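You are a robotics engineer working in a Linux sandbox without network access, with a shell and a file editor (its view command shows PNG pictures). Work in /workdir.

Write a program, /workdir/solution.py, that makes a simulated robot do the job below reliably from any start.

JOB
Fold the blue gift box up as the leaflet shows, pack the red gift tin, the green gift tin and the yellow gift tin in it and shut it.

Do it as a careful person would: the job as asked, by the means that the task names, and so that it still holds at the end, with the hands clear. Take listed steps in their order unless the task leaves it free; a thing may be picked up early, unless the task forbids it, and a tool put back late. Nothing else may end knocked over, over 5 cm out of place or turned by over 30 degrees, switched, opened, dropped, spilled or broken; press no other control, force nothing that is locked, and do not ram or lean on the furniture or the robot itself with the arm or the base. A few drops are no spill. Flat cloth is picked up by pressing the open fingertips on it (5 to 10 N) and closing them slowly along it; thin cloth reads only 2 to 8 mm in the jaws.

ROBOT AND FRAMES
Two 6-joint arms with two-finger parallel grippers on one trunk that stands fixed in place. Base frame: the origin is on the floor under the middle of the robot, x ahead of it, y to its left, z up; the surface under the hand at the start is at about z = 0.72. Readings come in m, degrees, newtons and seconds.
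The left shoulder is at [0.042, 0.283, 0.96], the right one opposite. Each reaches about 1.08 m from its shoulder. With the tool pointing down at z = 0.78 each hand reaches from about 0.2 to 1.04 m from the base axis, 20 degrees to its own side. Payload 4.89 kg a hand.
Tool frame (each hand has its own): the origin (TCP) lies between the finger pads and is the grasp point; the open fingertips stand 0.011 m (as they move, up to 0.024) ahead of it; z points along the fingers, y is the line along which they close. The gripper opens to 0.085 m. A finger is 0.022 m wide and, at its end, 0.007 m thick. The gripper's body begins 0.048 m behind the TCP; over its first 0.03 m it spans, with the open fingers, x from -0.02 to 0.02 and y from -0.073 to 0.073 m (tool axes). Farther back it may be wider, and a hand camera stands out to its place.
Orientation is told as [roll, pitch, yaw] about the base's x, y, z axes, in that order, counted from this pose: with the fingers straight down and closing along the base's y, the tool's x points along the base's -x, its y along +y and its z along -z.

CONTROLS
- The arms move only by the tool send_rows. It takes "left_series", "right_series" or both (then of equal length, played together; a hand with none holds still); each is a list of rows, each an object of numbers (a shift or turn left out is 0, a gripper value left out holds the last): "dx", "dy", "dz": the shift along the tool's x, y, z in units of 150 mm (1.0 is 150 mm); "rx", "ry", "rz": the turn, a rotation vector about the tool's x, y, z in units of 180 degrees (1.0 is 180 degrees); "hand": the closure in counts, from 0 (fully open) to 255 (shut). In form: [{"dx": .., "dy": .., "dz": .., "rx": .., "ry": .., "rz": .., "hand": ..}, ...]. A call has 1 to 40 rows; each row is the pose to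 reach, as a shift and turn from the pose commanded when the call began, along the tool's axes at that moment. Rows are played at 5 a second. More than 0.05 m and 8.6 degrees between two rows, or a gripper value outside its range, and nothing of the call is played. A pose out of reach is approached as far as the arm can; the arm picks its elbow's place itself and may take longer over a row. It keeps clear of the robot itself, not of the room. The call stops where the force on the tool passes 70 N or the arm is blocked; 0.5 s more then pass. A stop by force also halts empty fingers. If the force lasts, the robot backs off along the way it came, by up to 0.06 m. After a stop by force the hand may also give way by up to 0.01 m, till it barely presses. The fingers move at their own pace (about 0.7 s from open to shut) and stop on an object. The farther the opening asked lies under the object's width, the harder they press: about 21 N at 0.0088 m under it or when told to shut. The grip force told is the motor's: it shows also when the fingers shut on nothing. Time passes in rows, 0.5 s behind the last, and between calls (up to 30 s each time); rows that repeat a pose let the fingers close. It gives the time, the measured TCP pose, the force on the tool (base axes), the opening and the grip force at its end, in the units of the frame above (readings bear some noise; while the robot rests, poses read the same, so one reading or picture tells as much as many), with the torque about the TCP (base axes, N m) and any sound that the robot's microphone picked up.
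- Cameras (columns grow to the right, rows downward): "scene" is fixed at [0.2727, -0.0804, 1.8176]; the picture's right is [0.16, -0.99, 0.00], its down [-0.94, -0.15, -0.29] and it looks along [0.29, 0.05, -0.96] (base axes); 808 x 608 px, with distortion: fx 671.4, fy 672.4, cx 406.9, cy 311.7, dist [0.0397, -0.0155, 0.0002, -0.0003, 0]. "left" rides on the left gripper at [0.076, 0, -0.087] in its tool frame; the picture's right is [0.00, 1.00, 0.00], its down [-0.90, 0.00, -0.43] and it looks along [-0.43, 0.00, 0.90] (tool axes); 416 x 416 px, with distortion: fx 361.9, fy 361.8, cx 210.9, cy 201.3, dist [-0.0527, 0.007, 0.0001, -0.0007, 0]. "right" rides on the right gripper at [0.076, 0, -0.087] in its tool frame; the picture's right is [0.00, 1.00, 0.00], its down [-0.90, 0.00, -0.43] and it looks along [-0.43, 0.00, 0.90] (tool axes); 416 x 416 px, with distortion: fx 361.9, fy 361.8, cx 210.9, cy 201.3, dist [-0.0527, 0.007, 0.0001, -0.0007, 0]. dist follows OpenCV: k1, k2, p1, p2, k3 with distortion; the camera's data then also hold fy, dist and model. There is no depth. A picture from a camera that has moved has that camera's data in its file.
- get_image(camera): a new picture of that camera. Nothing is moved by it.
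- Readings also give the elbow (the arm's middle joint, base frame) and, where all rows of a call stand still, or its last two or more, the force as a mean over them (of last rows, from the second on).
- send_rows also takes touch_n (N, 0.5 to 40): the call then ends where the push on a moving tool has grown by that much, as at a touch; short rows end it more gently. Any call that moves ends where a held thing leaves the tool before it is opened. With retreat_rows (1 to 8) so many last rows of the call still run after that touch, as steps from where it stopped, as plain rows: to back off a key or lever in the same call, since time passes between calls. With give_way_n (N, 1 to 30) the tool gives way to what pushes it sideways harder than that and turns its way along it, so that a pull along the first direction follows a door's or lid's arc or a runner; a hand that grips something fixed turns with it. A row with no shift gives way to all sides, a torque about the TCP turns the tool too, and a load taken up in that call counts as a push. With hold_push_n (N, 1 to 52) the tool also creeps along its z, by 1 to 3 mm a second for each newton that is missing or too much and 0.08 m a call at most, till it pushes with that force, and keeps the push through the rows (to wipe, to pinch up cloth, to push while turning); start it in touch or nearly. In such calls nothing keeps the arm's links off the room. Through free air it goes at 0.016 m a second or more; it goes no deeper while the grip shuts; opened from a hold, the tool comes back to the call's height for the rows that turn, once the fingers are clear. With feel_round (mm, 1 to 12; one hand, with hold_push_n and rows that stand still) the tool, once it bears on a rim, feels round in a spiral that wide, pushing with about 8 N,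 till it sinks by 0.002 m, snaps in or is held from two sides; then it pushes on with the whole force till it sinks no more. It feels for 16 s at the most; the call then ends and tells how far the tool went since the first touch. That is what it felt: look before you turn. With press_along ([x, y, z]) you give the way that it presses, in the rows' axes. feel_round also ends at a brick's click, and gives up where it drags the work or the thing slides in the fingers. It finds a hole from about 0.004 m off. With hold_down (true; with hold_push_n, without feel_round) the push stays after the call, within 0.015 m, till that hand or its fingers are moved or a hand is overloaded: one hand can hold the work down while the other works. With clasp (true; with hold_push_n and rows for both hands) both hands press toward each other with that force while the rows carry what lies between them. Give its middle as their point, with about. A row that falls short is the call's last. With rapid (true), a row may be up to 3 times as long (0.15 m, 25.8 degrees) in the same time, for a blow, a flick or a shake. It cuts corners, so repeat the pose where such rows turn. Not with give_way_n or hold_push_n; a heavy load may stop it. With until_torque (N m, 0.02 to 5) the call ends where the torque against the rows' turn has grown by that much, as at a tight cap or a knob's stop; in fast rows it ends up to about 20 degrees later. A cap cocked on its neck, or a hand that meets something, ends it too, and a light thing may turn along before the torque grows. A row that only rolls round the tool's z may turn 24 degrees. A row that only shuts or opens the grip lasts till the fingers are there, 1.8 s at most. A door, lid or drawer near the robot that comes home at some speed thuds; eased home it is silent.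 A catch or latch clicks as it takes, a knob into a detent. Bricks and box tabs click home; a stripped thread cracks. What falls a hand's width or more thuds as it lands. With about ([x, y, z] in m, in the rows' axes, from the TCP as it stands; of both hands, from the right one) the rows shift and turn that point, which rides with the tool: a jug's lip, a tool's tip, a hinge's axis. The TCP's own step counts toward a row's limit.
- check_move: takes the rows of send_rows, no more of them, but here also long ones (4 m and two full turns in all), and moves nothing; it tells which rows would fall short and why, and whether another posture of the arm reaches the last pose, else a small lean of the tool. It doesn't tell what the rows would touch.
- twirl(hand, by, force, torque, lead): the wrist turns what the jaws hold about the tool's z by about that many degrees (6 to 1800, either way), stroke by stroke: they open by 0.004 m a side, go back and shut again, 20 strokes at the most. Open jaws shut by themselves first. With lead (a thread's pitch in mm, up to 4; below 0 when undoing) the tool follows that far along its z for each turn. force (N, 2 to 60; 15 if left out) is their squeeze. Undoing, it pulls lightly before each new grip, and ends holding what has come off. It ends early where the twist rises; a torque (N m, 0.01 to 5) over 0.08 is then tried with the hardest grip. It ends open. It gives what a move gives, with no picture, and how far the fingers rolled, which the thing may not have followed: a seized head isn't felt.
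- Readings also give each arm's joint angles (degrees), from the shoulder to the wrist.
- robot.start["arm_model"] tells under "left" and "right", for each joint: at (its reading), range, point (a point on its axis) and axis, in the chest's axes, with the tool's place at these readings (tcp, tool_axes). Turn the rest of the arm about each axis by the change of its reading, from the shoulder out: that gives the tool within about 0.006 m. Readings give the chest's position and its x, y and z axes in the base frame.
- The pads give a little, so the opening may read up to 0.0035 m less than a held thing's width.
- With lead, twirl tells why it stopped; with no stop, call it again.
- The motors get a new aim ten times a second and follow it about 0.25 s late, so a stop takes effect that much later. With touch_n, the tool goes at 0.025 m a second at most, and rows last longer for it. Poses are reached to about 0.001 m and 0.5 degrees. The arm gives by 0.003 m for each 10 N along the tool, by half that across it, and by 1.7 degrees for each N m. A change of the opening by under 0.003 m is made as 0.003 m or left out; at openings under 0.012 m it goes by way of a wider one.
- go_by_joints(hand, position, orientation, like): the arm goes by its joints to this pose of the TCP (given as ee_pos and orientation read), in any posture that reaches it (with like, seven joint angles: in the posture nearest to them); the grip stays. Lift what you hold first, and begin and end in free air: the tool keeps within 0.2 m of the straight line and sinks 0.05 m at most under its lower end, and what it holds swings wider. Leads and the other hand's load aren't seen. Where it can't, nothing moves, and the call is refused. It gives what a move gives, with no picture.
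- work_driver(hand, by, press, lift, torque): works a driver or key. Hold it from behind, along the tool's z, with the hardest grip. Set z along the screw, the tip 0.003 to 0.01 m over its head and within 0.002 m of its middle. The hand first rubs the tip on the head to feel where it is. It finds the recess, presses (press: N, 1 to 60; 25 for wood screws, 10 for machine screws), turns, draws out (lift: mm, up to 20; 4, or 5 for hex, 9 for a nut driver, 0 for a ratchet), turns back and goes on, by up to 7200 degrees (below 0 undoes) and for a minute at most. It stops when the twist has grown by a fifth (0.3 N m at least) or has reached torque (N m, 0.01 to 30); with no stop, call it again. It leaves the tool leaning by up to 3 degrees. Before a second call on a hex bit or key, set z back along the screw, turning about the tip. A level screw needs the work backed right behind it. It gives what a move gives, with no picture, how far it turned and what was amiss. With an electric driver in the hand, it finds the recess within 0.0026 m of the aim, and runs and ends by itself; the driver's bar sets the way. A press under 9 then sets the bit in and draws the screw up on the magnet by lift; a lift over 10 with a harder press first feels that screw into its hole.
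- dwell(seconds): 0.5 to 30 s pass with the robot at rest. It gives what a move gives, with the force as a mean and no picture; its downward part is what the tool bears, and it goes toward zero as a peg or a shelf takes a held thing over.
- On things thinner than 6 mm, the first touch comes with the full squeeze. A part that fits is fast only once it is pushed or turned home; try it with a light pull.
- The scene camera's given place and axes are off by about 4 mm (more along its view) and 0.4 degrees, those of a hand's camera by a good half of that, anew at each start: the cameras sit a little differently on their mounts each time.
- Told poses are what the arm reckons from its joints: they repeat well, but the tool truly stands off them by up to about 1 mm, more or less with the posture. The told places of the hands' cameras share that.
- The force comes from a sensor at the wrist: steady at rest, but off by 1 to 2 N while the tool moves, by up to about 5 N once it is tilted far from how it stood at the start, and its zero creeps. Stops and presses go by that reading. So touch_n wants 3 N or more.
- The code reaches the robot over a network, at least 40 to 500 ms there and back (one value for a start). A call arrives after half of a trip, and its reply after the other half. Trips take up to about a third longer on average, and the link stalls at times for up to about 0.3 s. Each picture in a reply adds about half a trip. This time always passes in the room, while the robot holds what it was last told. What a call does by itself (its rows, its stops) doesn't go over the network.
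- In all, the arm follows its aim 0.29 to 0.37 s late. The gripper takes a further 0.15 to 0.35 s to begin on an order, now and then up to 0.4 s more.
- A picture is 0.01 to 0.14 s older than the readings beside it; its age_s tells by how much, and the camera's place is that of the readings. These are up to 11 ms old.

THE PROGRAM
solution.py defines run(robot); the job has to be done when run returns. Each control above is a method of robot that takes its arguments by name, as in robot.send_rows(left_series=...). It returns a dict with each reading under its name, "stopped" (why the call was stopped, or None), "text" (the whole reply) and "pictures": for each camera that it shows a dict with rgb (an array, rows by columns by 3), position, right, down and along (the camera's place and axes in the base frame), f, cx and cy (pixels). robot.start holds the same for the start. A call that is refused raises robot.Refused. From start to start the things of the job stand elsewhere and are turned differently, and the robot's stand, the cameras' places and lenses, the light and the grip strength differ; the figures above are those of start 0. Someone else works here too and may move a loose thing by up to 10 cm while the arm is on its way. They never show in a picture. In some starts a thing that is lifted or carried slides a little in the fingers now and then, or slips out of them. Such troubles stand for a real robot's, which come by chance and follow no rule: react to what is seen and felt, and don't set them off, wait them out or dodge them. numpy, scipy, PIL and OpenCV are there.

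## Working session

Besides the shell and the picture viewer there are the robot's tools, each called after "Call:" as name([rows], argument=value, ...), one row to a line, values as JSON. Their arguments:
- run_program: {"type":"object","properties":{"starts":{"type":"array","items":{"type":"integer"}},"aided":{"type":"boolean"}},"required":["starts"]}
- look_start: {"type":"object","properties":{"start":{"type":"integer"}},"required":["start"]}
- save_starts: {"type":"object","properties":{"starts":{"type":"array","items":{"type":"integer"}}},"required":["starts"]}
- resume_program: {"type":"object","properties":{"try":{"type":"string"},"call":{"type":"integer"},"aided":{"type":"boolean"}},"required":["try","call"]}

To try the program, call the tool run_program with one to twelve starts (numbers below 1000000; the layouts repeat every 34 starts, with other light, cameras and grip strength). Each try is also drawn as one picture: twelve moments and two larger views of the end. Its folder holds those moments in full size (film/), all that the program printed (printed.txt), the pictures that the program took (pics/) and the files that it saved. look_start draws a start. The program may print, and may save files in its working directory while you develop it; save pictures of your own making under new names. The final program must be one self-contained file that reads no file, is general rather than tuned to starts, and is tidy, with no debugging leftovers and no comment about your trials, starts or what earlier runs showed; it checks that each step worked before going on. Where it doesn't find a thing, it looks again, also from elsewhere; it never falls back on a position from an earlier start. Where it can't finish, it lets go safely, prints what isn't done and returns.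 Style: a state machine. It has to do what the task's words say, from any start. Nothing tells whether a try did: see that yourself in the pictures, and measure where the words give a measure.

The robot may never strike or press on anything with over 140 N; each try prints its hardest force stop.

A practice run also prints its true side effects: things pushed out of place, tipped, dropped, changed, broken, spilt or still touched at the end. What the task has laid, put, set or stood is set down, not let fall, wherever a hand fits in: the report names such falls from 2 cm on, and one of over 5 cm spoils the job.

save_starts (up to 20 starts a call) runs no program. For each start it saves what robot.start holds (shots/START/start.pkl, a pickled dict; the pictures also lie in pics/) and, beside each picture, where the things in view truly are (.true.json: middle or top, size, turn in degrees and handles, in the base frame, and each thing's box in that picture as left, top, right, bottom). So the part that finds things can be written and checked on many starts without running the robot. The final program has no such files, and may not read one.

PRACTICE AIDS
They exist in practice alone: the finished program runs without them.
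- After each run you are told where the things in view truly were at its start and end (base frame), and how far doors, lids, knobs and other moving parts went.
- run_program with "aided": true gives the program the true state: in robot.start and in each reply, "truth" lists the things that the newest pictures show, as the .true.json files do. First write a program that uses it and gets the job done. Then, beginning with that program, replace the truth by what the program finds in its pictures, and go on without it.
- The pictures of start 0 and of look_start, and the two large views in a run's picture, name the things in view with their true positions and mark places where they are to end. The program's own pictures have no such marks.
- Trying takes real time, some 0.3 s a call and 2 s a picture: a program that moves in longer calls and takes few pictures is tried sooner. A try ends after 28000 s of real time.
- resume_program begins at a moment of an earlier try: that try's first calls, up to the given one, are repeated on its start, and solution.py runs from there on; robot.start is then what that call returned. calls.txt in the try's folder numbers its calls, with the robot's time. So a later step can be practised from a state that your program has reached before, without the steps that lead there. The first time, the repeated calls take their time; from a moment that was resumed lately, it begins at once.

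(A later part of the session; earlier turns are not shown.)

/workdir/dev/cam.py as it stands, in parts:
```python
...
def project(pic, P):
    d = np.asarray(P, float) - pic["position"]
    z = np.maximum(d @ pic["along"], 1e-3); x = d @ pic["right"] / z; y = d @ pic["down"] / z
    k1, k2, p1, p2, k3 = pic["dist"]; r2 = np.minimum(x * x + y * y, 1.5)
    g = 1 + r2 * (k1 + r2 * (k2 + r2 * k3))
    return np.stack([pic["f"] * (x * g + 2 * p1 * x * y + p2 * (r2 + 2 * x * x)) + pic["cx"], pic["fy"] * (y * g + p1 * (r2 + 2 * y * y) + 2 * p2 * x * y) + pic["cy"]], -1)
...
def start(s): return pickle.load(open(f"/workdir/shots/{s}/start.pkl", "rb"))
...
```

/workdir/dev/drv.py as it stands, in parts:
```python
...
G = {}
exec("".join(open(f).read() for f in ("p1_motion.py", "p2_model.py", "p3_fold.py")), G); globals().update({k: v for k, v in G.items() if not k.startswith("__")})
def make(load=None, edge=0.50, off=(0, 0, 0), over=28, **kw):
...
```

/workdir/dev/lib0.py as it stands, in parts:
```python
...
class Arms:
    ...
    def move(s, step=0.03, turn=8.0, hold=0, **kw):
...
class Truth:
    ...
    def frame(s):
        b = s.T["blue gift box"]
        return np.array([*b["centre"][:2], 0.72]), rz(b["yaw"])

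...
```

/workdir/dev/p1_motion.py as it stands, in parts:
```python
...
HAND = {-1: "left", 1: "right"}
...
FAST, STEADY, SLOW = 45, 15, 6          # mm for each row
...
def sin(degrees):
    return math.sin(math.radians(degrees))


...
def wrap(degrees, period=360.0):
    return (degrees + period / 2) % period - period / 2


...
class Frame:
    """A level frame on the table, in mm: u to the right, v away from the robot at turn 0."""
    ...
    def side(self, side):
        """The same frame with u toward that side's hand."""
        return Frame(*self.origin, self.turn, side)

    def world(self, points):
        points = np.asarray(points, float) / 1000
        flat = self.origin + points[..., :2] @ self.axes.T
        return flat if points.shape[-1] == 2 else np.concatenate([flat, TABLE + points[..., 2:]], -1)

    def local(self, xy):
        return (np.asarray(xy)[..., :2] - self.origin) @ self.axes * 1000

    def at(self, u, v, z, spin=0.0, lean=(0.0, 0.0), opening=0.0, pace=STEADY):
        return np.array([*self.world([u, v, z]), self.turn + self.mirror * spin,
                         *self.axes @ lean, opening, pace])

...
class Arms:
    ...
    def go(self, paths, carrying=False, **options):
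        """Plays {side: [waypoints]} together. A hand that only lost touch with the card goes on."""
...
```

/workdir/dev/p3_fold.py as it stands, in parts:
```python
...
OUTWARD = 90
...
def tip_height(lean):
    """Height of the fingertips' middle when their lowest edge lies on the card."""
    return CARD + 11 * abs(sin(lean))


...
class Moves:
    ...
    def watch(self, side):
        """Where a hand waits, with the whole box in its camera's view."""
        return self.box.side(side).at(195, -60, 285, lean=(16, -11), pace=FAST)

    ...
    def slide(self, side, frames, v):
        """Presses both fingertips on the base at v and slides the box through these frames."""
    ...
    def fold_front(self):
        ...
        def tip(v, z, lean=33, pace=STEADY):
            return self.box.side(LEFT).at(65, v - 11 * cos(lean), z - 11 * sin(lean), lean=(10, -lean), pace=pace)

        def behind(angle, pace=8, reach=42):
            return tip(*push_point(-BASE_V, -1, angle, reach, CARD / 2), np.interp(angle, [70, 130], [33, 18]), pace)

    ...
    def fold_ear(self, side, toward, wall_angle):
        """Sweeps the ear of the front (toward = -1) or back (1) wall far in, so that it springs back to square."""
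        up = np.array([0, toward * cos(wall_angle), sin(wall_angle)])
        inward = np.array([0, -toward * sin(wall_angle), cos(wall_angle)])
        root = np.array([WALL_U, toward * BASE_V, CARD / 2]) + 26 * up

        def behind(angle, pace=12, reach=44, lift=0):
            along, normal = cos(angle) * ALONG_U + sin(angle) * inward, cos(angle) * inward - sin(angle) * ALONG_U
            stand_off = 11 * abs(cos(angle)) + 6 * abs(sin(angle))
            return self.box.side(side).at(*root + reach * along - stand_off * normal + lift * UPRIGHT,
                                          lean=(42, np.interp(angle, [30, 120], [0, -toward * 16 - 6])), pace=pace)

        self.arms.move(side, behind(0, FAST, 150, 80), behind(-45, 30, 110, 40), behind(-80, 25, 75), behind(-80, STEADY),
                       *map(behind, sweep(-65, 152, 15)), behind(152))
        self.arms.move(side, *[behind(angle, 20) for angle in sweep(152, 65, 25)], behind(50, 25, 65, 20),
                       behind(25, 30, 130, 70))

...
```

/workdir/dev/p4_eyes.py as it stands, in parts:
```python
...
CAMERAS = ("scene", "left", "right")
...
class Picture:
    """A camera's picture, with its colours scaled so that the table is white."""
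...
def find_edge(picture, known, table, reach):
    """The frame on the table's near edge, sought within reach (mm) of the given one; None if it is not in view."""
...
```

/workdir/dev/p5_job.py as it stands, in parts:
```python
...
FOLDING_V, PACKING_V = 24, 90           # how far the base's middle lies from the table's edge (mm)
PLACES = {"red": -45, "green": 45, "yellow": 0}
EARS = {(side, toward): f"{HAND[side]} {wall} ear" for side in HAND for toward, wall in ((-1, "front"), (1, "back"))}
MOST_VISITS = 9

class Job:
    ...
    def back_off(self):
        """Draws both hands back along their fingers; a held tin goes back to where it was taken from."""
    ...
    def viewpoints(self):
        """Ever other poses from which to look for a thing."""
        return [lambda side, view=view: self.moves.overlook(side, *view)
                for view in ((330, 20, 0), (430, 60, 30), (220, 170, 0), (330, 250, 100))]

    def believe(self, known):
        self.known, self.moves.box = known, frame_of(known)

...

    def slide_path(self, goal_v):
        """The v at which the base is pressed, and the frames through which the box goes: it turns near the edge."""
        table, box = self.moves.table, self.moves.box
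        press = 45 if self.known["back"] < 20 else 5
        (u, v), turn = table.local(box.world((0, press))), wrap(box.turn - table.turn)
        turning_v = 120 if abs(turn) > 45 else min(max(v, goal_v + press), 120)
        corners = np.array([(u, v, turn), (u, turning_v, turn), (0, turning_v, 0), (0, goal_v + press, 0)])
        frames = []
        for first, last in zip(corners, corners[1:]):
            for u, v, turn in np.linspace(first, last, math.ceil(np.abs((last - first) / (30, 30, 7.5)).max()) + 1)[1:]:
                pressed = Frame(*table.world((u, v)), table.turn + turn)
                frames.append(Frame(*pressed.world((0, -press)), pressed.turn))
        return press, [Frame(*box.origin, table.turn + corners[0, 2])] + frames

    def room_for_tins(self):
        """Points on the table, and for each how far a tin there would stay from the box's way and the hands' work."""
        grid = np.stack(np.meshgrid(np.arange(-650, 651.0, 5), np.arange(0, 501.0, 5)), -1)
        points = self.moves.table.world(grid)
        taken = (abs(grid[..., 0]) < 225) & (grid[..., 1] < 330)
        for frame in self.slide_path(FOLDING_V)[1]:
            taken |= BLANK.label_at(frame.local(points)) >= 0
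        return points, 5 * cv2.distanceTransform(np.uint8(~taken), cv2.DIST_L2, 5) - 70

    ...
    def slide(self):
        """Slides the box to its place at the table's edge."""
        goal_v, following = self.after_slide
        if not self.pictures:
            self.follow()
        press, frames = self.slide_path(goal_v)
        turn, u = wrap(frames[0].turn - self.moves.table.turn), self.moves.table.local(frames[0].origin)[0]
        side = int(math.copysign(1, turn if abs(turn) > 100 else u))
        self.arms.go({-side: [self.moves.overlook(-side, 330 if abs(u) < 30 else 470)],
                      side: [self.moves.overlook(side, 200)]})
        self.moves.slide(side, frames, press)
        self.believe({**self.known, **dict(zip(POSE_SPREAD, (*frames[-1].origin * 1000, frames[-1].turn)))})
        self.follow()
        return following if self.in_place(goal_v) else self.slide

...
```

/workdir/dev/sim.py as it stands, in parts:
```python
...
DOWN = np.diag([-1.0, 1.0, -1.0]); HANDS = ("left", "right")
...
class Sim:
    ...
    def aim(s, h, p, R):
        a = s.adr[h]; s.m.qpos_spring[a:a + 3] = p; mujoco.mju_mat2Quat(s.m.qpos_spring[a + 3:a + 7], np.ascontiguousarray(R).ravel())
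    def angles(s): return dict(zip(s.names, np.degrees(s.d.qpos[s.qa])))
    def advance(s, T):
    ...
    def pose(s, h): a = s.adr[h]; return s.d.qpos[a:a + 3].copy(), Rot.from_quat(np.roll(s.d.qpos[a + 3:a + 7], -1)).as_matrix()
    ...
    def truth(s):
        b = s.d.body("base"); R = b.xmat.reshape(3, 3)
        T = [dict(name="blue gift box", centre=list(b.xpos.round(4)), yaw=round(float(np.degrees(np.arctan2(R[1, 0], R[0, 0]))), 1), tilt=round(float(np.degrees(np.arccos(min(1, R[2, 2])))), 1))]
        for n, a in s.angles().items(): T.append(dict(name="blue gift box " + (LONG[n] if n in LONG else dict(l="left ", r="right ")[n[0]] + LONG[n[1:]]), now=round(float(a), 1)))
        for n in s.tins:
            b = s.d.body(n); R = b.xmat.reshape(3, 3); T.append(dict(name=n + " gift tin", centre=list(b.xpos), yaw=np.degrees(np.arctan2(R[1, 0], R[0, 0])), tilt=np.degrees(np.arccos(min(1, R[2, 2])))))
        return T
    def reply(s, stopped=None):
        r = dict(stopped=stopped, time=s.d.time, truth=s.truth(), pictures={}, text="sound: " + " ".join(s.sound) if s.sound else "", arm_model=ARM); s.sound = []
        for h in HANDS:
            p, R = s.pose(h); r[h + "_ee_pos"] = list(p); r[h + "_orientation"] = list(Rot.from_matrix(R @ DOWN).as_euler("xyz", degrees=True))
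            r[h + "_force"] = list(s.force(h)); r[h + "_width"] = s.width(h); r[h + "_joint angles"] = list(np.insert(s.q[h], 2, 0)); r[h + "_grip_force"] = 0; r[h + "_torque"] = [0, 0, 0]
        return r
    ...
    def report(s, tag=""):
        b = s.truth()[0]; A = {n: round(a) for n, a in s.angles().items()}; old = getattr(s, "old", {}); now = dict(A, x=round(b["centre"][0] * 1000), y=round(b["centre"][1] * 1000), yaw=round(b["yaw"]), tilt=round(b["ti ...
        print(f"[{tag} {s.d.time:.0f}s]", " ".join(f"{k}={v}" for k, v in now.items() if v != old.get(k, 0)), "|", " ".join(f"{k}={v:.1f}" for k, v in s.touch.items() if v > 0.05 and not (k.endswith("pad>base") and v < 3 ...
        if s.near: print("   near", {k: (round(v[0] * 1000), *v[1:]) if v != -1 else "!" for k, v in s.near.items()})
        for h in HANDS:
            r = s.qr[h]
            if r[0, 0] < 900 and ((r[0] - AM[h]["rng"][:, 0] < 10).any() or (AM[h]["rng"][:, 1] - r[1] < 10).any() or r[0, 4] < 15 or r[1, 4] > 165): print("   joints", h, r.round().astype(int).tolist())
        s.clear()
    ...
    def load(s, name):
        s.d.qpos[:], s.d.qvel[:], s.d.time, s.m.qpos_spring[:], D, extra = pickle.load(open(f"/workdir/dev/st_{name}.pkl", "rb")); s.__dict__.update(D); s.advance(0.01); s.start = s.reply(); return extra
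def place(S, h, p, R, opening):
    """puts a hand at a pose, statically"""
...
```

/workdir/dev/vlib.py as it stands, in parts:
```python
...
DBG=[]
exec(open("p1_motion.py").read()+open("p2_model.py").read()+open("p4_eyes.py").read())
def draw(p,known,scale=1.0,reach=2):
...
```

```bash
cd /workdir/dev; cat > t8.py <<'EOF'
"""Job logic in the stand-in, vision faked from truth. usage: t8.py start [stop_state]"""
import sys, time, pickle, json
import sim, cam
exec("".join(open(f).read() for f in ("p1_motion.py","p2_model.py","p3_fold.py","p4_eyes.py","p5_job.py")))
KEY={"front":"fw","back":"bw","lid":"lid","flap":"tf"}
for s_,n_ in (("left","l"),("right","r")):
    KEY.update({f"{s_} front ear":n_+"fe",f"{s_} back ear":n_+"be",f"{s_} wing":n_+"lw",f"{s_} outer":n_+"ow",f"{s_} top":n_+"wt",f"{s_} inner":n_+"iw"})
st=int(sys.argv[1]); stop=sys.argv[2] if len(sys.argv)>2 else None
T=cam.truth(st); start=cam.start(st); realPicture=Picture
pics0=[Picture(c,start["pictures"][c]) for c in CAMERAS]
edge=find_edge(pics0[0],{},Frame(0.55,0,0),220); e=round(edge.origin[0]/0.05)*0.05
b=T["blue gift box"]; tins={c:(*T[c+" gift tin"]["centre"][:2],T[c+" gift tin"]["yaw"]) for c in PLACES}
print("edge",e,"box",b["centre"],b["yaw"]+90,tins)
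S=sim.Sim(e,b["centre"][:2],b["yaw"],tins,mu=0.25)
for h in ("left","right"):
    S.cmd[h]=(np.array(start[h+"_ee_pos"]),sim.DOWN.copy()); S.aim(h,*S.cmd[h])
S.advance(1.5); S.start=S.reply(); S.start["pictures"]=start["pictures"]
def true_known():
    t=S.truth()[0]; A=S.angles()
    return {"base":0.0,"x":t["centre"][0]*1000,"y":t["centre"][1]*1000,"turn":wrap(t["yaw"]+90),**{k:float(A[v]) for k,v in KEY.items()}}
class J(Job):
    def look(self,pose=None,cameras=CAMERAS):
        if pose:
            self.arms.go({side:[pose(side)]*2 for side in HAND})
        self.pictures=pics0; return pics0
    def survey(self):
        self.moves.table=Frame(e,0,0); self.look(self.viewpoints()[0]); self.believe(true_known()); return self.clear_tins
    def follow(self,expected=None,ranges=None):
        self.look(self.moves.watch); self.believe(true_known()); S.report("follow")
    def sight_tin(self,colour,worst=2.5):
        t=next(t for t in S.truth() if t["name"].startswith(colour)); return Frame(*t["centre"][:2],wrap(t["yaw"],180))
    def calibrate(self):
        for u,v,spin in ((210,80,85),(160,190,160)):
            self.look(lambda side:self.moves.box.side(side).at(u,v,240,spin,pace=FAST))
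        self.calibrated=True; self.follow(); return self.raise_back
job=J(S); state=job.survey; t0=time.time(); n=0
while state and n<60:
    n+=1
    if state.__name__==stop: break
    print(">>",state.__name__,f"{S.d.time:.0f}s")
    try: state=state()
    except (Setback,S.Refused) as t: print("   TROUBLE",t); S.report("trouble"); job.back_off()
    if S.touch: S.report("")
print("end",S.truth()[0],[(t["name"],np.round(job.moves.box.local(t["centre"]))) for t in S.truth()[-3:]],time.time()-t0)
EOF
(timeout 560 python3 t8.py 31 > /tmp/a31.txt 2>&1 &) ; timeout 560 python3 t8.py 17 > /tmp/a17.txt 2>&1; sleep 5; cut -c1-330 /tmp/a31.txt; echo; cut -c1-330 /tmp/a17.txt
```

```text
edge 0.55 box [0.694, 0.019, 0.721] 3.0 {'red': (0.671, -0.384, 179.0), 'green': (0.825, -0.295, -81.0), 'yellow': (0.856, 0.404, 53.0)}
>> survey 2s
>> clear_tins 3s
>> slide 3s
[follow 15s] x=574 yaw=-90 lock= | l:pad>base=31.2
>> calibrate 15s
[follow 26s]  | 
>> raise_back 26s
[follow 56s] bw=40 lid=-2 llw=11 | l:linkp>llw=1.0 l:couplerp>llw=2.3 l:back>llw=0.9 l:back>lid=1.0 l:pad>lid=1.1
>> raise_back 56s
>> fold_back 56s
[follow 85s] bw=86 lid=0 lbe=-44 rbe=-45 x=565 y=1 yaw=-86 | r:pad>row=19.6 l:couplerp>llw=0.8 l:back>llw=0.6 l:elbowp>llw=0.4 l:back>lid=1.3 l:pad>lid=4.1 l:pad>bw=42.4
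>> fold_front 85s
>> slide 85s
[follow 94s] rbe=-44 x=573 y=0 yaw=-87 | 
>> slide 94s
[follow 104s]  | 
>> slide 104s
[follow 113s]  | 
>> slide 113s
[follow 123s]  | 
>> slide 123s
[follow 132s]  | 
>> slide 132s
[follow 142s]  | 
>> slide 142s
[follow 151s]  | 
>> slide 151s
[follow 161s]  | 
>> slide 161s
[follow 170s]  | 
>> slide 170s
[follow 180s]  | 
>> slide 180s
[follow 189s]  | 
>> slide 189s
[follow 199s]  | 
>> slide 199s
[follow 208s]  | 
>> slide 208s
[follow 218s]  | 
>> slide 218s
[follow 227s]  | 
>> slide 227s
[follow 237s]  | 
>> slide 237s
[follow 246s]  | 
>> slide 246s
[follow 256s]  | 
>> slide 256s
[follow 265s]  | 
>> slide 265s
[follow 275s]  | 
>> slide 275s
[follow 284s]  | 
>> slide 284s
[follow 294s]  | 
>> slide 294s
[follow 303s] yaw=-88 | 
>> slide 303s
[follow 313s]  | 
>> slide 313s
[follow 322s]  | 
>> slide 322s
[follow 332s]  | 
>> slide 332s
[follow 341s]  | 
>> slide 341s
[follow 351s]  | 
>> slide 351s
[follow 360s]  | 
>> slide 360s
[follow 370s]  | 
>> slide 370s
[follow 379s]  | 
>> fold_front 379s
[follow 403s] fw=84 lfe=-43 rfe=-43 | l:pad>fw=43.6
   near {'room': (34, 'left:w2', 'bar', 385.3), 'arms': (37, 'left:couplern', 'right:couplerp', 394.7)}
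>> fold_ears 403s
[follow 466s] bw=85 lfe=77 rfe=77 lbe=76 rbe=76 | l:back>lfe=0.6 l:pad>lfe=0.6 l:back>lbe=0.5 l:pad>lbe=0.7 r:back>rfe=0.7 r:pad>rfe=0.7 r:back>rbe=0.6 r:pad>rbe=0.7
>> fold_ears 466s
>> fold_side 466s
[follow 541s] fw=83 bw=84 rfe=80 rbe=81 row=43 riw=51 x=577 y=100 yaw=-91 | r:pad>riw=75.9 r:back>rfe=2.6 r:pad>row=25.7 r:back>riw=0.4 r:elbowp>riw=0.5 r:couplerp>riw=2.8 r:pad>table=38.5
   near {'table': (0, 'right:linkn', 'table', 473.8), 'arms': (36, 'left:w3', 'right:w3', 485.2)}
>> fold_side 541s
>> slide 541s
[follow 552s] x=575 y=0 yaw=-90 | 
>> fold_side 552s
[follow 596s] fw=85 bw=86 rfe=89 rbe=89 row=90 rwt=90 riw=90 y=1 lock=r | r:pad>row=24.6 r:pad>riw=29.8 l:pad>lfe=10.5 l:pad>lbe=14.0 l:couplerp>llw=0.6 r:pad>rwt=9.1 r:palm>rwt=45.1
>> fold_side 596s
[follow 648s] lfe=89 lbe=89 low=90 lwt=90 liw=90 y=0 lock=lr | l:pad>liw=65.1 l:back>lfe=2.0 l:pad>lwt=3.9 l:pad>low=25.8 l:palm>lwt=44.5
   near {'table': (13, 'left:couplerp', 'table', 603.3), 'arms': (36, 'left:w3', 'right:w3', 614.5)}
>> pack 648s
>> slide 648s
[follow 659s] bw=85 x=640 | 
>> pack 659s
[follow 679s]  | r:pad>red=43.6
>> pack 679s
[follow 700s]  | r:pad>green=43.6
>> pack 700s
[follow 730s]  | l:pad>yellow=43.6
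>> fold_wings 730s
[follow 771s] bw=86 llw=88 rlw=88 x=642 | l:pad>tf=60.0 r:pad>rlw=3.0 r:pad>tf=61.9 l:pad>llw=3.1
>> fold_wings 771s
>> fold_flap 771s
[follow 798s] lid=-35 tf=70 llw=87 x=643 | r:pad>tf=48.2
>> shut 798s
[follow 833s] bw=88 lid=44 llw=88 x=641 yaw=-89 | r:palm>tf=2.1 r:pad>lid=24.2 l:couplerp>bw=2.2 r:pad>tf=3.5
>> shut 833s
[follow 869s] x=639 y=-1 | r:pad>tf=3.5 r:pad>lid=24.2 l:couplerp>bw=2.2
>> shut 869s
[follow 905s] x=637 yaw=-88 | r:pad>tf=3.5 r:pad>lid=24.2 l:couplerp>bw=2.2
>> shut 905s
[follow 940s] x=635 yaw=-87 | r:pad>tf=3.5 r:pad>lid=24.2 l:couplerp>bw=2.2
>> shut 940s
[follow 976s] bw=89 x=633 y=-2 | r:pad>tf=3.5 r:pad>lid=24.2 l:couplerp>bw=2.2
end {'name': 'blue gift box', 'centre': [np.float64(0.6334), np.float64(-0.0016), np.float64(0.7208)], 'yaw': -86.7, 'tilt': 0.0} [('red gift tin', array([-73.,   5.])), ('green gift tin', array([74.,  4.])), ('yellow gift tin', array([0., 4.]))] 113.97385263442993

edge 0.4 box [0.621, 0.07, 0.721] 6.0 {'red': (0.573, -0.383, -55.0), 'green': (0.687, -0.215, 40.0), 'yellow': (0.502, 0.418, -43.0)}
>> survey 2s
>> clear_tins 3s
[ 20s] x=621 y=70 yaw=-84 lock= | r:pad>green=43.6
>> clear_tins 20s
>> slide 20s
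[follow 34s] x=424 y=0 yaw=-89 | 
>> calibrate 34s
[follow 45s]  | 
>> raise_back 45s
[follow 75s] bw=40 lid=-2 llw=11 | l:linkp>llw=1.0 l:couplerp>llw=1.8 l:back>llw=0.9 l:back>lid=0.9 l:pad>lid=1.0
   near {'room': (20, 'right:w2', 'bar', 56.5)}
>> raise_back 75s
>> fold_back 75s
[follow 104s] bw=86 lid=0 lbe=-44 rbe=-45 x=417 yaw=-87 | r:pad>row=19.6 l:couplerp>llw=1.0 l:elbowp>llw=0.9 l:back>lid=1.0 l:back>llw=1.0 l:pad>lid=4.1 l:pad>bw=42.4
>> fold_front 104s
>> slide 104s
[follow 114s] rbe=-44 x=423 | 
>> slide 114s
[follow 123s]  | 
>> slide 123s
[follow 133s]  | 
>> slide 133s
[follow 142s]  | 
>> slide 142s
[follow 152s]  | 
>> slide 152s
[follow 161s]  | 
>> slide 161s
[follow 171s]  | 
>> slide 171s
[follow 180s]  | 
>> slide 180s
[follow 190s]  | 
>> slide 190s
[follow 199s]  | 
>> slide 199s
[follow 209s]  | 
>> slide 209s
[follow 218s]  | 
>> slide 218s
[follow 228s]  | 
>> slide 228s
[follow 237s]  | 
>> slide 237s
[follow 247s]  | 
>> slide 247s
[follow 256s] x=424 | 
>> slide 256s
[follow 266s]  | 
>> slide 266s
[follow 275s]  | 
>> slide 275s
[follow 285s]  | 
>> slide 285s
[follow 294s]  | 
>> slide 294s
[follow 303s] yaw=-88 | 
>> slide 303s
[follow 313s]  | 
>> fold_front 313s
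[follow 336s] fw=84 lfe=-43 rfe=-43 | l:pad>fw=43.6
   near {'room': (-29, 'left:cam', 'bar', 318.5), 'arms': (37, 'left:couplern', 'right:couplerp', 328.5)}
>> fold_ears 336s
[follow 400s] lfe=77 rfe=77 lbe=76 rbe=76 | l:back>lfe=0.8 l:pad>lfe=0.8 l:back>lbe=0.5 l:pad>lbe=0.7 r:back>rfe=0.8 r:pad>rfe=0.7 r:back>rbe=0.6 r:pad>rbe=0.8
   near {'left OUT OF REACH': '!', 'room': (0, 'right:cam', 'bar', 375.2), 'right OUT OF REACH': '!'}
   joints left [[-33, -34, 123, 112, 47, -67], [21, 45, 171, 224, 76, 20]]
   joints right [[-30, -29, 118, 114, 47, -73], [20, 43, 166, 216, 74, 13]]
>> fold_ears 400s
>> fold_side 400s
[follow 475s] fw=83 bw=84 rfe=80 rbe=81 row=43 riw=51 x=428 y=100 yaw=-91 | r:pad>riw=69.4 r:back>rfe=2.1 r:pad>rwt=0.6 r:pad>row=25.7 r:back>riw=0.5 r:elbowp>riw=0.5 r:couplerp>riw=2.7 r:pad>table=38.5
   near {'table': (0, 'right:linkn', 'table', 408.2), 'arms': (36, 'left:w3', 'right:w3', 419.0), 'room': (-9, 'right:w2', 'bar', 464.0)}
   joints right [[-36, -30, 108, 114, 34, -55], [39, 57, 156, 242, 121, 42]]
>> fold_side 475s
>> slide 475s
[follow 486s] x=425 y=0 yaw=-90 | 
>> fold_side 486s
[follow 530s] fw=85 bw=86 rfe=89 rbe=89 row=90 rwt=90 riw=90 y=1 lock=r | r:pad>row=24.4 r:pad>riw=31.1 l:pad>lfe=10.6 l:pad>lbe=14.2 l:couplerp>llw=0.8 r:pad>rwt=6.3 r:palm>rwt=45.1
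   near {'room': (-9, 'right:w2', 'bar', 520.6)}
>> fold_side 530s
[follow 582s] lfe=89 lbe=89 low=90 lwt=90 liw=90 y=0 lock=lr | l:pad>liw=81.9 l:back>lfe=2.1 l:pad>lwt=3.9 l:pad>low=25.7 l:palm>lwt=45.1
   near {'table': (0, 'left:linkp', 'table', 537.1), 'arms': (36, 'left:w3', 'right:w3', 548.3), 'room': (-8, 'left:w2', 'bar', 573.1)}
   joints left [[-37, -31, 108, 112, 34, -54], [38, 54, 157, 238, 120, 44]]
>> pack 582s
>> slide 582s
[follow 593s] bw=85 x=490 | 
>> pack 593s
[follow 614s]  | r:pad>red=43.6
>> pack 614s
[follow 634s]  | r:pad>green=43.6
>> pack 634s
[follow 662s]  | l:pad>yellow=43.6
>> fold_wings 662s
[follow 703s] bw=86 llw=87 rlw=88 x=493 | l:pad>tf=60.8 r:back>rlw=0.7 r:pad>rlw=2.9 r:pad>tf=52.0 l:pad>llw=2.8
>> fold_wings 703s
>> fold_flap 703s
[follow 731s] lid=-35 tf=70 x=494 | r:pad>tf=46.1
>> shut 731s
[follow 766s] bw=89 lid=44 x=492 yaw=-89 | r:palm>tf=2.1 r:pad>lid=24.2 l:couplerp>bw=2.2 r:pad>tf=3.5
>> shut 766s
[follow 802s] x=490 y=-1 | r:pad>tf=3.5 r:pad>lid=24.2 l:couplerp>bw=2.2
>> shut 802s
[follow 838s] x=488 yaw=-88 | r:pad>tf=3.5 r:pad>lid=24.2 l:couplerp>bw=2.2
>> shut 838s
[follow 873s] x=486 yaw=-87 | r:pad>tf=3.5 r:pad>lid=24.2 l:couplerp>bw=2.2
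>> shut 873s
[follow 909s] x=484 y=-2 | r:pad>tf=3.5 r:pad>lid=24.2 l:couplerp>bw=2.2
>> shut 909s
[follow 945s] x=482 yaw=-86 | r:pad>tf=3.5 r:pad>lid=24.2 l:couplerp>bw=2.2
>> shut 945s
[follow 980s] x=480 yaw=-85 | r:pad>tf=3.5 r:pad>lid=24.2 l:couplerp>bw=2.2
>> shut 980s
[follow 1016s] x=479 y=-3 | r:pad>tf=3.5 r:pad>lid=24.2 l:couplerp>bw=2.2
>> shut 1016s
[follow 1051s] x=477 yaw=-84 | r:pad>tf=3.5 r:pad>lid=24.2 l:couplerp>bw=2.2
>> shut 1051s
[follow 1087s] x=475 y=-4 yaw=-83 | r:pad>tf=3.5 r:pad>lid=24.2 l:couplerp>bw=2.2
>> shut 1087s
[follow 1123s] x=473 | r:pad>tf=3.5 r:pad>lid=24.2 l:couplerp>bw=2.2
>> shut 1123s
[follow 1158s] x=471 y=-5 yaw=-82 | r:pad>tf=3.5 r:pad>lid=24.2 l:couplerp>bw=2.2
>> shut 1158s
[follow 1194s] x=469 y=-6 yaw=-81 | r:pad>tf=3.5 r:pad>lid=24.2 l:couplerp>bw=2.2
end {'name': 'blue gift box', 'centre': [np.float64(0.469), np.float64(-0.0058), np.float64(0.7208)], 'yaw': -81.2, 'tilt': 0.0} [('red gift tin', array([-73.,   7.])), ('green gift tin', array([74.,  5.])), ('yellow gift tin', array([0., 6.]))] 160.88801383972168
```

```bash
cd /workdir/dev; ls old; grep -n "def slide" -A22 old/p3_fold.py; grep -h -i "slide" ../runs/02[3-6]*/printed.txt | head -20; python3 - <<'EOF'
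import pickle
A=pickle.load(open("/workdir/shots/0/start.pkl","rb"))["arm_model"]
print(A["left"]["range"],A["right"]["range"])
EOF
```

```text
p1_motion.py
p2_model.py
p3_fold.py
p4_eyes.py
x0.py
44:    def slide(self, goal, points):
45-        """Presses both hands on the card at points {side: (u, v)} and slides it to the goal."""
46-        start = self.box
47-
48-        def on(frame, side, height, pace):
49-            way = frame.at(*points[side], CARD + height, pace=pace)
50-            way[3] = side * 45 + (frame.turn - (start.turn + goal.turn) / 2)
51-            return way
52-
53-        frames = [Frame(*(start.origin + share * (goal.origin - start.origin)), start.turn + share * (goal.turn - start.turn))
54-                  for share in np.linspace(0, 1, 8)]
55-        self.arms.go({side: [on(start, side, 100, FAST), on(start, side, 8, 25), on(start, side, -3, 4)] +
56-                      [on(frame, side, -3, 10) for frame in frames] + [on(goal, side, 8, SLOW), on(goal, side, 120, 30)]
57-                      for side in HAND})
58-        self.box = goal
59-
60-    def behind_lid(self, angle, pace=STEADY, more_u=0):
61-        u, reach, stand_off, spin, *lean = (np.interp(angle, [40, 88, 125], column) for column in (
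62-            [88, 88, 20], [120, 110, 95], [12, 10, 7], [-70, -20, 0], [75, 55, 25], [0, 28, 22]))
63-        return self.box.side(LEFT).at(u + more_u, *push_point(BASE_V, 1, angle, reach, stand_off), spin, lean, pace=pace)
64-
65-    def raise_back(self):
66-        """Rocks the base over the table's edge so that the lid rises, gets a finger under it and stands it up."""
[[-170.0, 170.0], [-95.0, 112.0], [0.0, 0.0], [2.0, 164.0], [-66.0, 273.0], [-170.0, 170.0], [-175.0, 175.0]] [[-170.0, 170.0], [-95.0, 112.0], [0.0, 0.0], [2.0, 164.0], [-66.0, 273.0], [-170.0, 170.0], [-175.0, 175.0]]
```

```bash
cd /workdir/dev; python3 - <<'EOF'
import cam, numpy as np
exec("".join(open(f).read() for f in ("p1_motion.py","p2_model.py","p4_eyes.py")))
for st in range(34):
    T=cam.truth(st); s=cam.start(st); p=Picture("scene",s["pictures"]["scene"]); e=find_edge(p,{},Frame(0.55,0,0),220)
    b=T["blue gift box"]; tb=Frame(round(e.origin[0]/.05)*.05,0,0)
    print(st,"edge %.2f"%tb.origin[0],"box",tb.local(b["centre"]).round().astype(int),round(wrap(b["yaw"]+90)),[ (c[0],*tb.local(T[c+" gift tin"]["centre"]).round().astype(int).tolist()) for c in ("red","green","yellow") if c+" gift tin" in T],[n for n in T if "gift" not in n], s["chest position"])
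EOF
```

```text
0 edge 0.45 box [ 55 163] 14 [('r', 266, 116), ('g', 374, 286), ('y', -373, 258)] [] [-0.0, -0.0, 0.9602]
1 edge 0.55 box [-105  186] -38 [('r', 218, 142), ('g', 360, 329), ('y', -456, 237)] [] [-0.0002, 0.0, 0.96]
2 edge 0.45 box [-177  233] -107 [('r', 303, 178), ('g', 268, 331), ('y', -431, 202)] [] [0.0001, -0.0001, 0.96]
3 edge 0.50 box [-46 253] -101 [('r', 318, 306), ('g', 279, 104), ('y', -396, 329)] ['leaflet'] [-0.0, 0.0, 0.96]
4 edge 0.50 box [176 124] 12 [('r', 393, 128), ('g', 318, 291), ('y', -303, 180)] [] [-0.0001, 0.0001, 0.96]
5 edge 0.55 box [-15 336] 156 [('r', 147, 82), ('g', 305, 104), ('y', -335, 400)] [] [0.0, 0.0001, 0.96]
6 edge 0.45 box [ 63 131] 10 [('r', 347, 314), ('g', 500, 199), ('y', -284, 173)] [] [-0.0001, -0.0002, 0.9599]
7 edge 0.50 box [164 109] -4 [('r', 417, 148), ('g', 331, 319), ('y', -238, 362)] [] [-0.0, -0.0001, 0.9599]
8 edge 0.55 box [-62 138] 3 [('r', 225, 152), ('g', 227, 317), ('y', -414, 307)] [] [-0.0001, -0.0002, 0.96]
9 edge 0.50 box [-104  179] 8 [('r', 243, 217), ('g', 269, 104), ('y', -447, 254)] [] [0.0001, 0.0001, 0.9599]
10 edge 0.45 box [-33 184] 8 [('r', 461, 100), ('g', 310, 92), ('y', -285, 322)] [] [-0.0001, -0.0, 0.9599]
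11 edge 0.50 box [-16 142] -14 [('r', 268, 106), ('g', 266, 321), ('y', -322, 68)] [] [0.0001, 0.0001, 0.96]
12 edge 0.45 box [-91 160] 28 [('r', 319, 103), ('g', 266, 312), ('y', -365, 124)] [] [0.0001, -0.0001, 0.9601]
13 edge 0.55 box [-13 182] -82 [('r', 352, 95), ('g', 357, 315), ('y', -310, 259)] [] [-0.0001, -0.0002, 0.96]
14 edge 0.50 box [ 43 163] 0 [('r', 263, 102), ('g', 287, 286), ('y', -415, 137)] [] [0.0001, -0.0002, 0.9599]
15 edge 0.55 box [-40  96] 7 [('r', 222, 79), ('g', 289, 206), ('y', -346, 210)] [] [-0.0001, -0.0001, 0.96]
16 edge 0.55 box [ 51 146] 31 [('r', 519, 258), ('g', 390, 273), ('y', -383, 220)] [] [-0.0, -0.0, 0.9602]
17 edge 0.40 box [-70 221] 6 [('r', 383, 173), ('g', 215, 287), ('y', -418, 102)] [] [0.0, 0.0001, 0.96]
18 edge 0.45 box [ -2 198] 37 [('r', 252, 120), ('g', 361, 250), ('y', -338, 121)] [] [-0.0, -0.0002, 0.9601]
19 edge 0.55 box [ 44 133] -14 [('r', 343, 140), ('g', 280, 273), ('y', -435, 217)] [] [0.0, 0.0001, 0.96]
20 edge 0.50 box [  0 152] 27 [('r', 256, 232), ('g', 224, 367), ('y', -364, 407)] [] [0.0, -0.0001, 0.9599]
21 edge 0.55 box [-37 157] 20 [('r', 283, 144), ('g', 297, 300), ('y', -360, 125)] [] [-0.0001, -0.0001, 0.9601]
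22 edge 0.50 box [-117  136] 26 [('r', 206, 117), ('g', 158, 261), ('y', -568, 217)] [] [-0.0002, 0.0, 0.9601]
23 edge 0.45 box [124 225] 23 [('r', 458, 166), ('g', 401, 329), ('y', -250, 138)] [] [0.0001, -0.0, 0.9601]
24 edge 0.60 box [136 107] 0 [('r', 330, 78), ('g', 482, 351), ('y', -245, 197)] [] [0.0, 0.0001, 0.9599]
25 edge 0.55 box [ 45 134] -14 [('r', 251, 356), ('g', 396, 260), ('y', -342, 210)] [] [-0.0003, 0.0001, 0.96]
26 edge 0.50 box [-30 190] 9 [('r', 253, 145), ('g', 359, 281), ('y', -357, 242)] [] [-0.0001, -0.0001, 0.9599]
27 edge 0.50 box [-91 230] 8 [('r', 290, 93), ('g', 318, 278), ('y', -358, 245)] [] [-0.0002, 0.0001, 0.96]
28 edge 0.55 box [  0 151] 23 [('r', 340, 99), ('g', 314, 232), ('y', -425, 149)] [] [-0.0001, -0.0, 0.96]
29 edge 0.50 box [ 72 202] 44 [('r', 351, 83), ('g', 399, 345), ('y', -307, 132)] [] [0.0, -0.0002, 0.9601]
30 edge 0.45 box [ -1 250] 92 [('r', 357, 165), ('g', 444, 326), ('y', -361, 85)] [] [0.0001, 0.0, 0.9602]
31 edge 0.55 box [-19 144] 3 [('r', 384, 121), ('g', 295, 275), ('y', -404, 306)] [] [-0.0001, -0.0, 0.96]
32 edge 0.60 box [-118  170] -121 [('r', 267, 108), ('g', 389, 213), ('y', -363, 272)] [] [0.0001, 0.0002, 0.96]
33 edge 0.50 box [ 20 171] 30 [('r', 367, 166), ('g', 338, 312), ('y', -294, 253)] [] [-0.0001, -0.0, 0.9602]
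```

```bash
cd /workdir/dev; python3 - <<'EOF'
import cv2, numpy as np, cam
ims=[]
for st in (17,0,31,2):
    s=cam.start(st); p=s["pictures"]["scene"]; im=p["rgb"][...,::-1].copy()
    for z,c in ((0.80,(0,0,255)),(0.68,(0,255,255))):
        P=np.array([[-0.12,-0.56,z],[0.165,-0.56,z],[0.165,0.56,z],[-0.12,0.56,z],[-0.12,-0.56,z]]); Q=np.vstack([np.linspace(a,b,20) for a,b in zip(P,P[1:])])
        cv2.polylines(im,[np.int32(cam.project(p,Q))],False,c,1)
    ims.append(cv2.resize(im,(808,608)))
cv2.imwrite("../v/a.png",np.vstack([np.hstack(ims[:2]),np.hstack(ims[2:])]))
EOF
```

```text
(no output)
```

View /workdir/v/a.png

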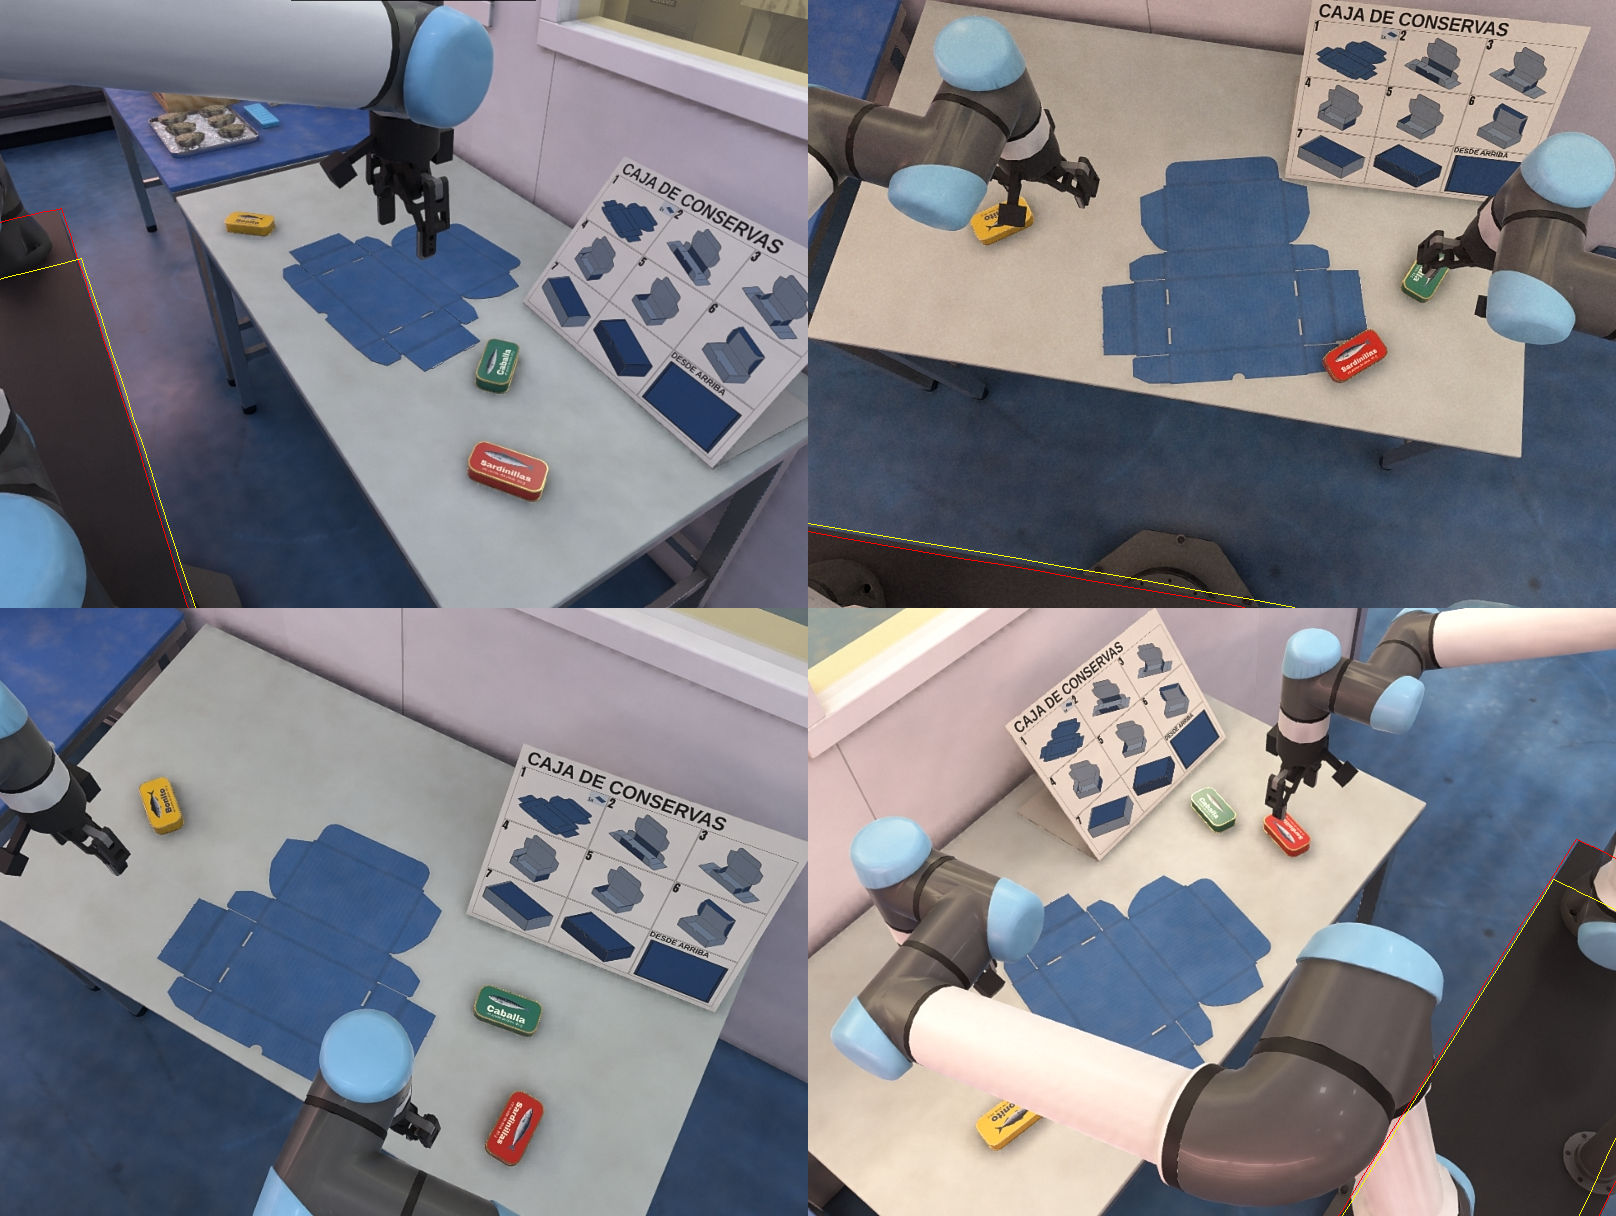

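```bash
cd /workdir/dev; python3 - <<'EOF'
import re
s=open("p3_fold.py").read()
a=s.index("    def slide(self"); b=s.index("    def behind_lid")
s=s[:a]+'''    def slide(self, frames, reach):
        """Presses both hands on the card, that far to either side of the first frame, and takes it through the rest."""
        def on(frame, side, height, pace=STEADY):
            return frame.side(side).at(reach, 0, tip_height(22) + height, OUTWARD, (22, -7), pace=pace)

        first, last = frames[0], frames[-1]
        self.arms.go({side: [on(first, side, 100, FAST), on(first, side, 10, 25), on(first, side, -5, 5),
                             *[on(frame, side, -5) for frame in (*frames, last)],
                             on(last, side, 10, SLOW), on(last, side, 110, 30)] for side in HAND})

'''+s[b:]
s=s.replace('''        return self.box.side(side).at(195, -60, 285, lean=(16, -11), pace=FAST)''',
'''        square = Frame(*self.box.origin, self.table.turn)
        return square.side(side).at(195, -60, 285, lean=(16, -11), pace=FAST)''')
s=s.replace("z - 11 * sin(lean), lean=(10, -lean), pace=pace)","z - 11 * sin(lean), 180, (10, -lean), pace=pace)")
s=s.replace('''        self.arms.move(side, behind(0, FAST, 150, 80), behind(-45, 30, 110, 40), behind(-80, 25, 75), behind(-80, STEADY),
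''','''        approach = [behind(0, FAST, 150, 80), behind(-45, 30, 110, 40), behind(-80, 25, 75)]
        if toward < 0:
            approach = [behind(-20, FAST, 80, 90), behind(-80, 30, 48, 45)]
        self.arms.move(side, *approach, behind(-80, STEADY),
''')
open("p3_fold.py","w").write(s)
s=open("p5_job.py").read()
a=s.index("    def slide_path(self"); b=s.index("    def room_for_tins")
s=s[:a]+'''    def slide_path(self, goal_v):
        """The frames through which the box goes to its place. It turns near the edge, and only while it slides."""
        table, box = self.moves.table, self.moves.box
        pivot = self.pivot()
        (u, v), turn = table.local(box.world((0, pivot))), wrap(box.turn - table.turn)
        turning_v = max(goal_v + pivot + 40, 120 * (abs(turn) > 30))
        corners = np.array([(u, v, turn), (u / 2, turning_v, turn * (abs(turn) > 15)), (0, turning_v, 0),
                            (0, goal_v + pivot, 0)])
        frames = [Frame(*box.origin, table.turn + turn)]
        for first, last in zip(corners, corners[1:]):
            for u, v, turn in np.linspace(first, last, math.ceil(np.abs((last - first) / (30, 30, 7)).max()) + 1)[1:]:
                frames.append(Frame(*Frame(*table.world((u, v)), table.turn + turn).world((0, -pivot)), table.turn + turn))
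        return frames

    def pivot(self):
        """The v of the point about which the box is turned."""
        return 45 if self.known["back"] < 20 else 3

'''+s[b:]
s=s.replace("self.slide_path(FOLDING_V)[1]","self.slide_path(FOLDING_V)")
a=s.index("        press, frames = self.slide_path(goal_v)"); b=s.index("        self.believe({**self.known, **dict(zip(POSE_SPREAD, (*frames[-1]")
s=s[:a]+'''        frames, pivot = self.slide_path(goal_v), self.pivot()
        turn = frames[0].turn - self.moves.table.turn
        frames = [frame for frame in frames if abs(frame.turn - frames[0].turn) <= 2 * WIDEST_TURN + 1]
        skew = turn - np.clip(turn, -WIDEST_TURN, WIDEST_TURN)
        self.moves.slide([Frame(*frame.world((0, pivot)), frame.turn - skew) for frame in frames], 88 if pivot > 20 else 55)
'''+s[b:]
s=s.replace("MOST_VISITS = 9","WIDEST_TURN = 30                        # how far the line between the sliding hands may be turned\nMOST_VISITS = 9")
open("p5_job.py","w").write(s)
s=open("t8.py").read()
s=s.replace("mu=0.25","mu=float(sys.argv[3]) if len(sys.argv)>3 else 0.37").replace("while state and n<60","while state and n<30")
open("t8.py","w").write(s)
EOF
for st in 5 32; do timeout 500 python3 t8.py $st calibrate > /tmp/a$st.txt 2>&1 & done; wait; for st in 2 30; do timeout 500 python3 t8.py $st calibrate > /tmp/a$st.txt 2>&1 & done; wait; for st in 5 32 2 30; do cut -c1-250 /tmp/a$st.txt; done
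```

```text
edge 0.55 box [0.886, 0.015, 0.721] 156.0 {'red': (0.632, -0.147, -48.0), 'green': (0.654, -0.305, 97.0), 'yellow': (0.95, 0.335, -33.0)}
>> survey 2s
>> clear_tins 3s
[ 21s] x=886 y=15 yaw=66 lock= | r:pad>red=43.6
>> clear_tins 21s
[ 38s]  | r:pad>green=43.6
>> clear_tins 38s
>> slide 38s
[follow 53s] x=683 y=-31 yaw=19 | l:pad>lid=23.4
>> slide 53s
[follow 66s] x=649 y=-36 yaw=-29 | l:pad>lid=26.5
>> slide 66s
[follow 79s] x=626 y=-9 yaw=-77 | l:pad>bw=23.1
>> slide 79s
[follow 91s] x=575 y=-1 yaw=-89 | 
end {'name': 'blue gift box', 'centre': [np.float64(0.5753), np.float64(-0.0006), np.float64(0.7208)], 'yaw': -89.2, 'tilt': 0.0} [('red gift tin', array([312., 215.])), ('green gift tin', array([330.,  75.])), ('yellow gift tin', array([-330.,  379.
edge 0.6000000000000001 box [0.77, 0.118, 0.721] 239.0 {'red': (0.708, -0.267, 153.0), 'green': (0.813, -0.389, 178.0), 'yellow': (0.872, 0.363, 32.0)}
>> survey 2s
>> clear_tins 3s
[ 19s] x=770 y=118 yaw=149 lock= | r:pad>red=43.6
>> clear_tins 19s
>> slide 19s
[follow 33s] x=706 y=62 yaw=-159 | r:pad>lid=24.5
>> slide 33s
[follow 45s] x=676 y=16 yaw=-110 | r:pad>bw=22.5
>> slide 45s
[follow 57s] x=625 y=1 yaw=-91 | 
end {'name': 'blue gift box', 'centre': [np.float64(0.6251), np.float64(0.001), np.float64(0.7208)], 'yaw': -91.1, 'tilt': 0.0} [('red gift tin', array([325.,  66.])), ('green gift tin', array([386., 195.])), ('yellow gift tin', array([-367.,  240.])
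edge 0.45 box [0.683, 0.177, 0.721] 253.0 {'red': (0.628, -0.303, -20.0), 'green': (0.781, -0.268, 160.0), 'yellow': (0.652, 0.431, 78.0)}
>> survey 2s
>> clear_tins 4s
[ 20s] x=683 y=177 yaw=163 lock= | r:pad>green=43.6
>> clear_tins 20s
>> slide 20s
[follow 35s] x=546 y=68 yaw=-146 | r:pad>lid=26.1
>> slide 35s
[follow 49s] x=474 y=4 yaw=-96 | r:pad>bw=29.4
>> slide 49s
[follow 60s] y=0 yaw=-90 | 
end {'name': 'blue gift box', 'centre': [np.float64(0.4743), np.float64(0.0001), np.float64(0.7208)], 'yaw': -90.2, 'tilt': 0.0} [('red gift tin', array([303., 155.])), ('green gift tin', array([309., 297.])), ('yellow gift tin', array([-432.,  176.]
edge 0.45 box [0.7, 0.001, 0.721] 92.0 {'red': (0.615, -0.357, -23.0), 'green': (0.776, -0.444, 65.0), 'yellow': (0.535, 0.361, -90.0)}
>> survey 2s
>> clear_tins 3s
>> slide 3s
[follow 19s] x=537 y=-21 yaw=-50 lock= | l:pad>lid=22.6
>> slide 19s
[follow 32s] x=474 y=-2 yaw=-86 | 
>> slide 32s
[follow 43s] y=0 yaw=-90 | 
end {'name': 'blue gift box', 'centre': [np.float64(0.4739), np.float64(-0.0001), np.float64(0.7208)], 'yaw': -90.0, 'tilt': 0.0} [('red gift tin', array([357., 141.])), ('green gift tin', array([444., 302.])), ('yellow gift tin', array([-361.,   61.
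```

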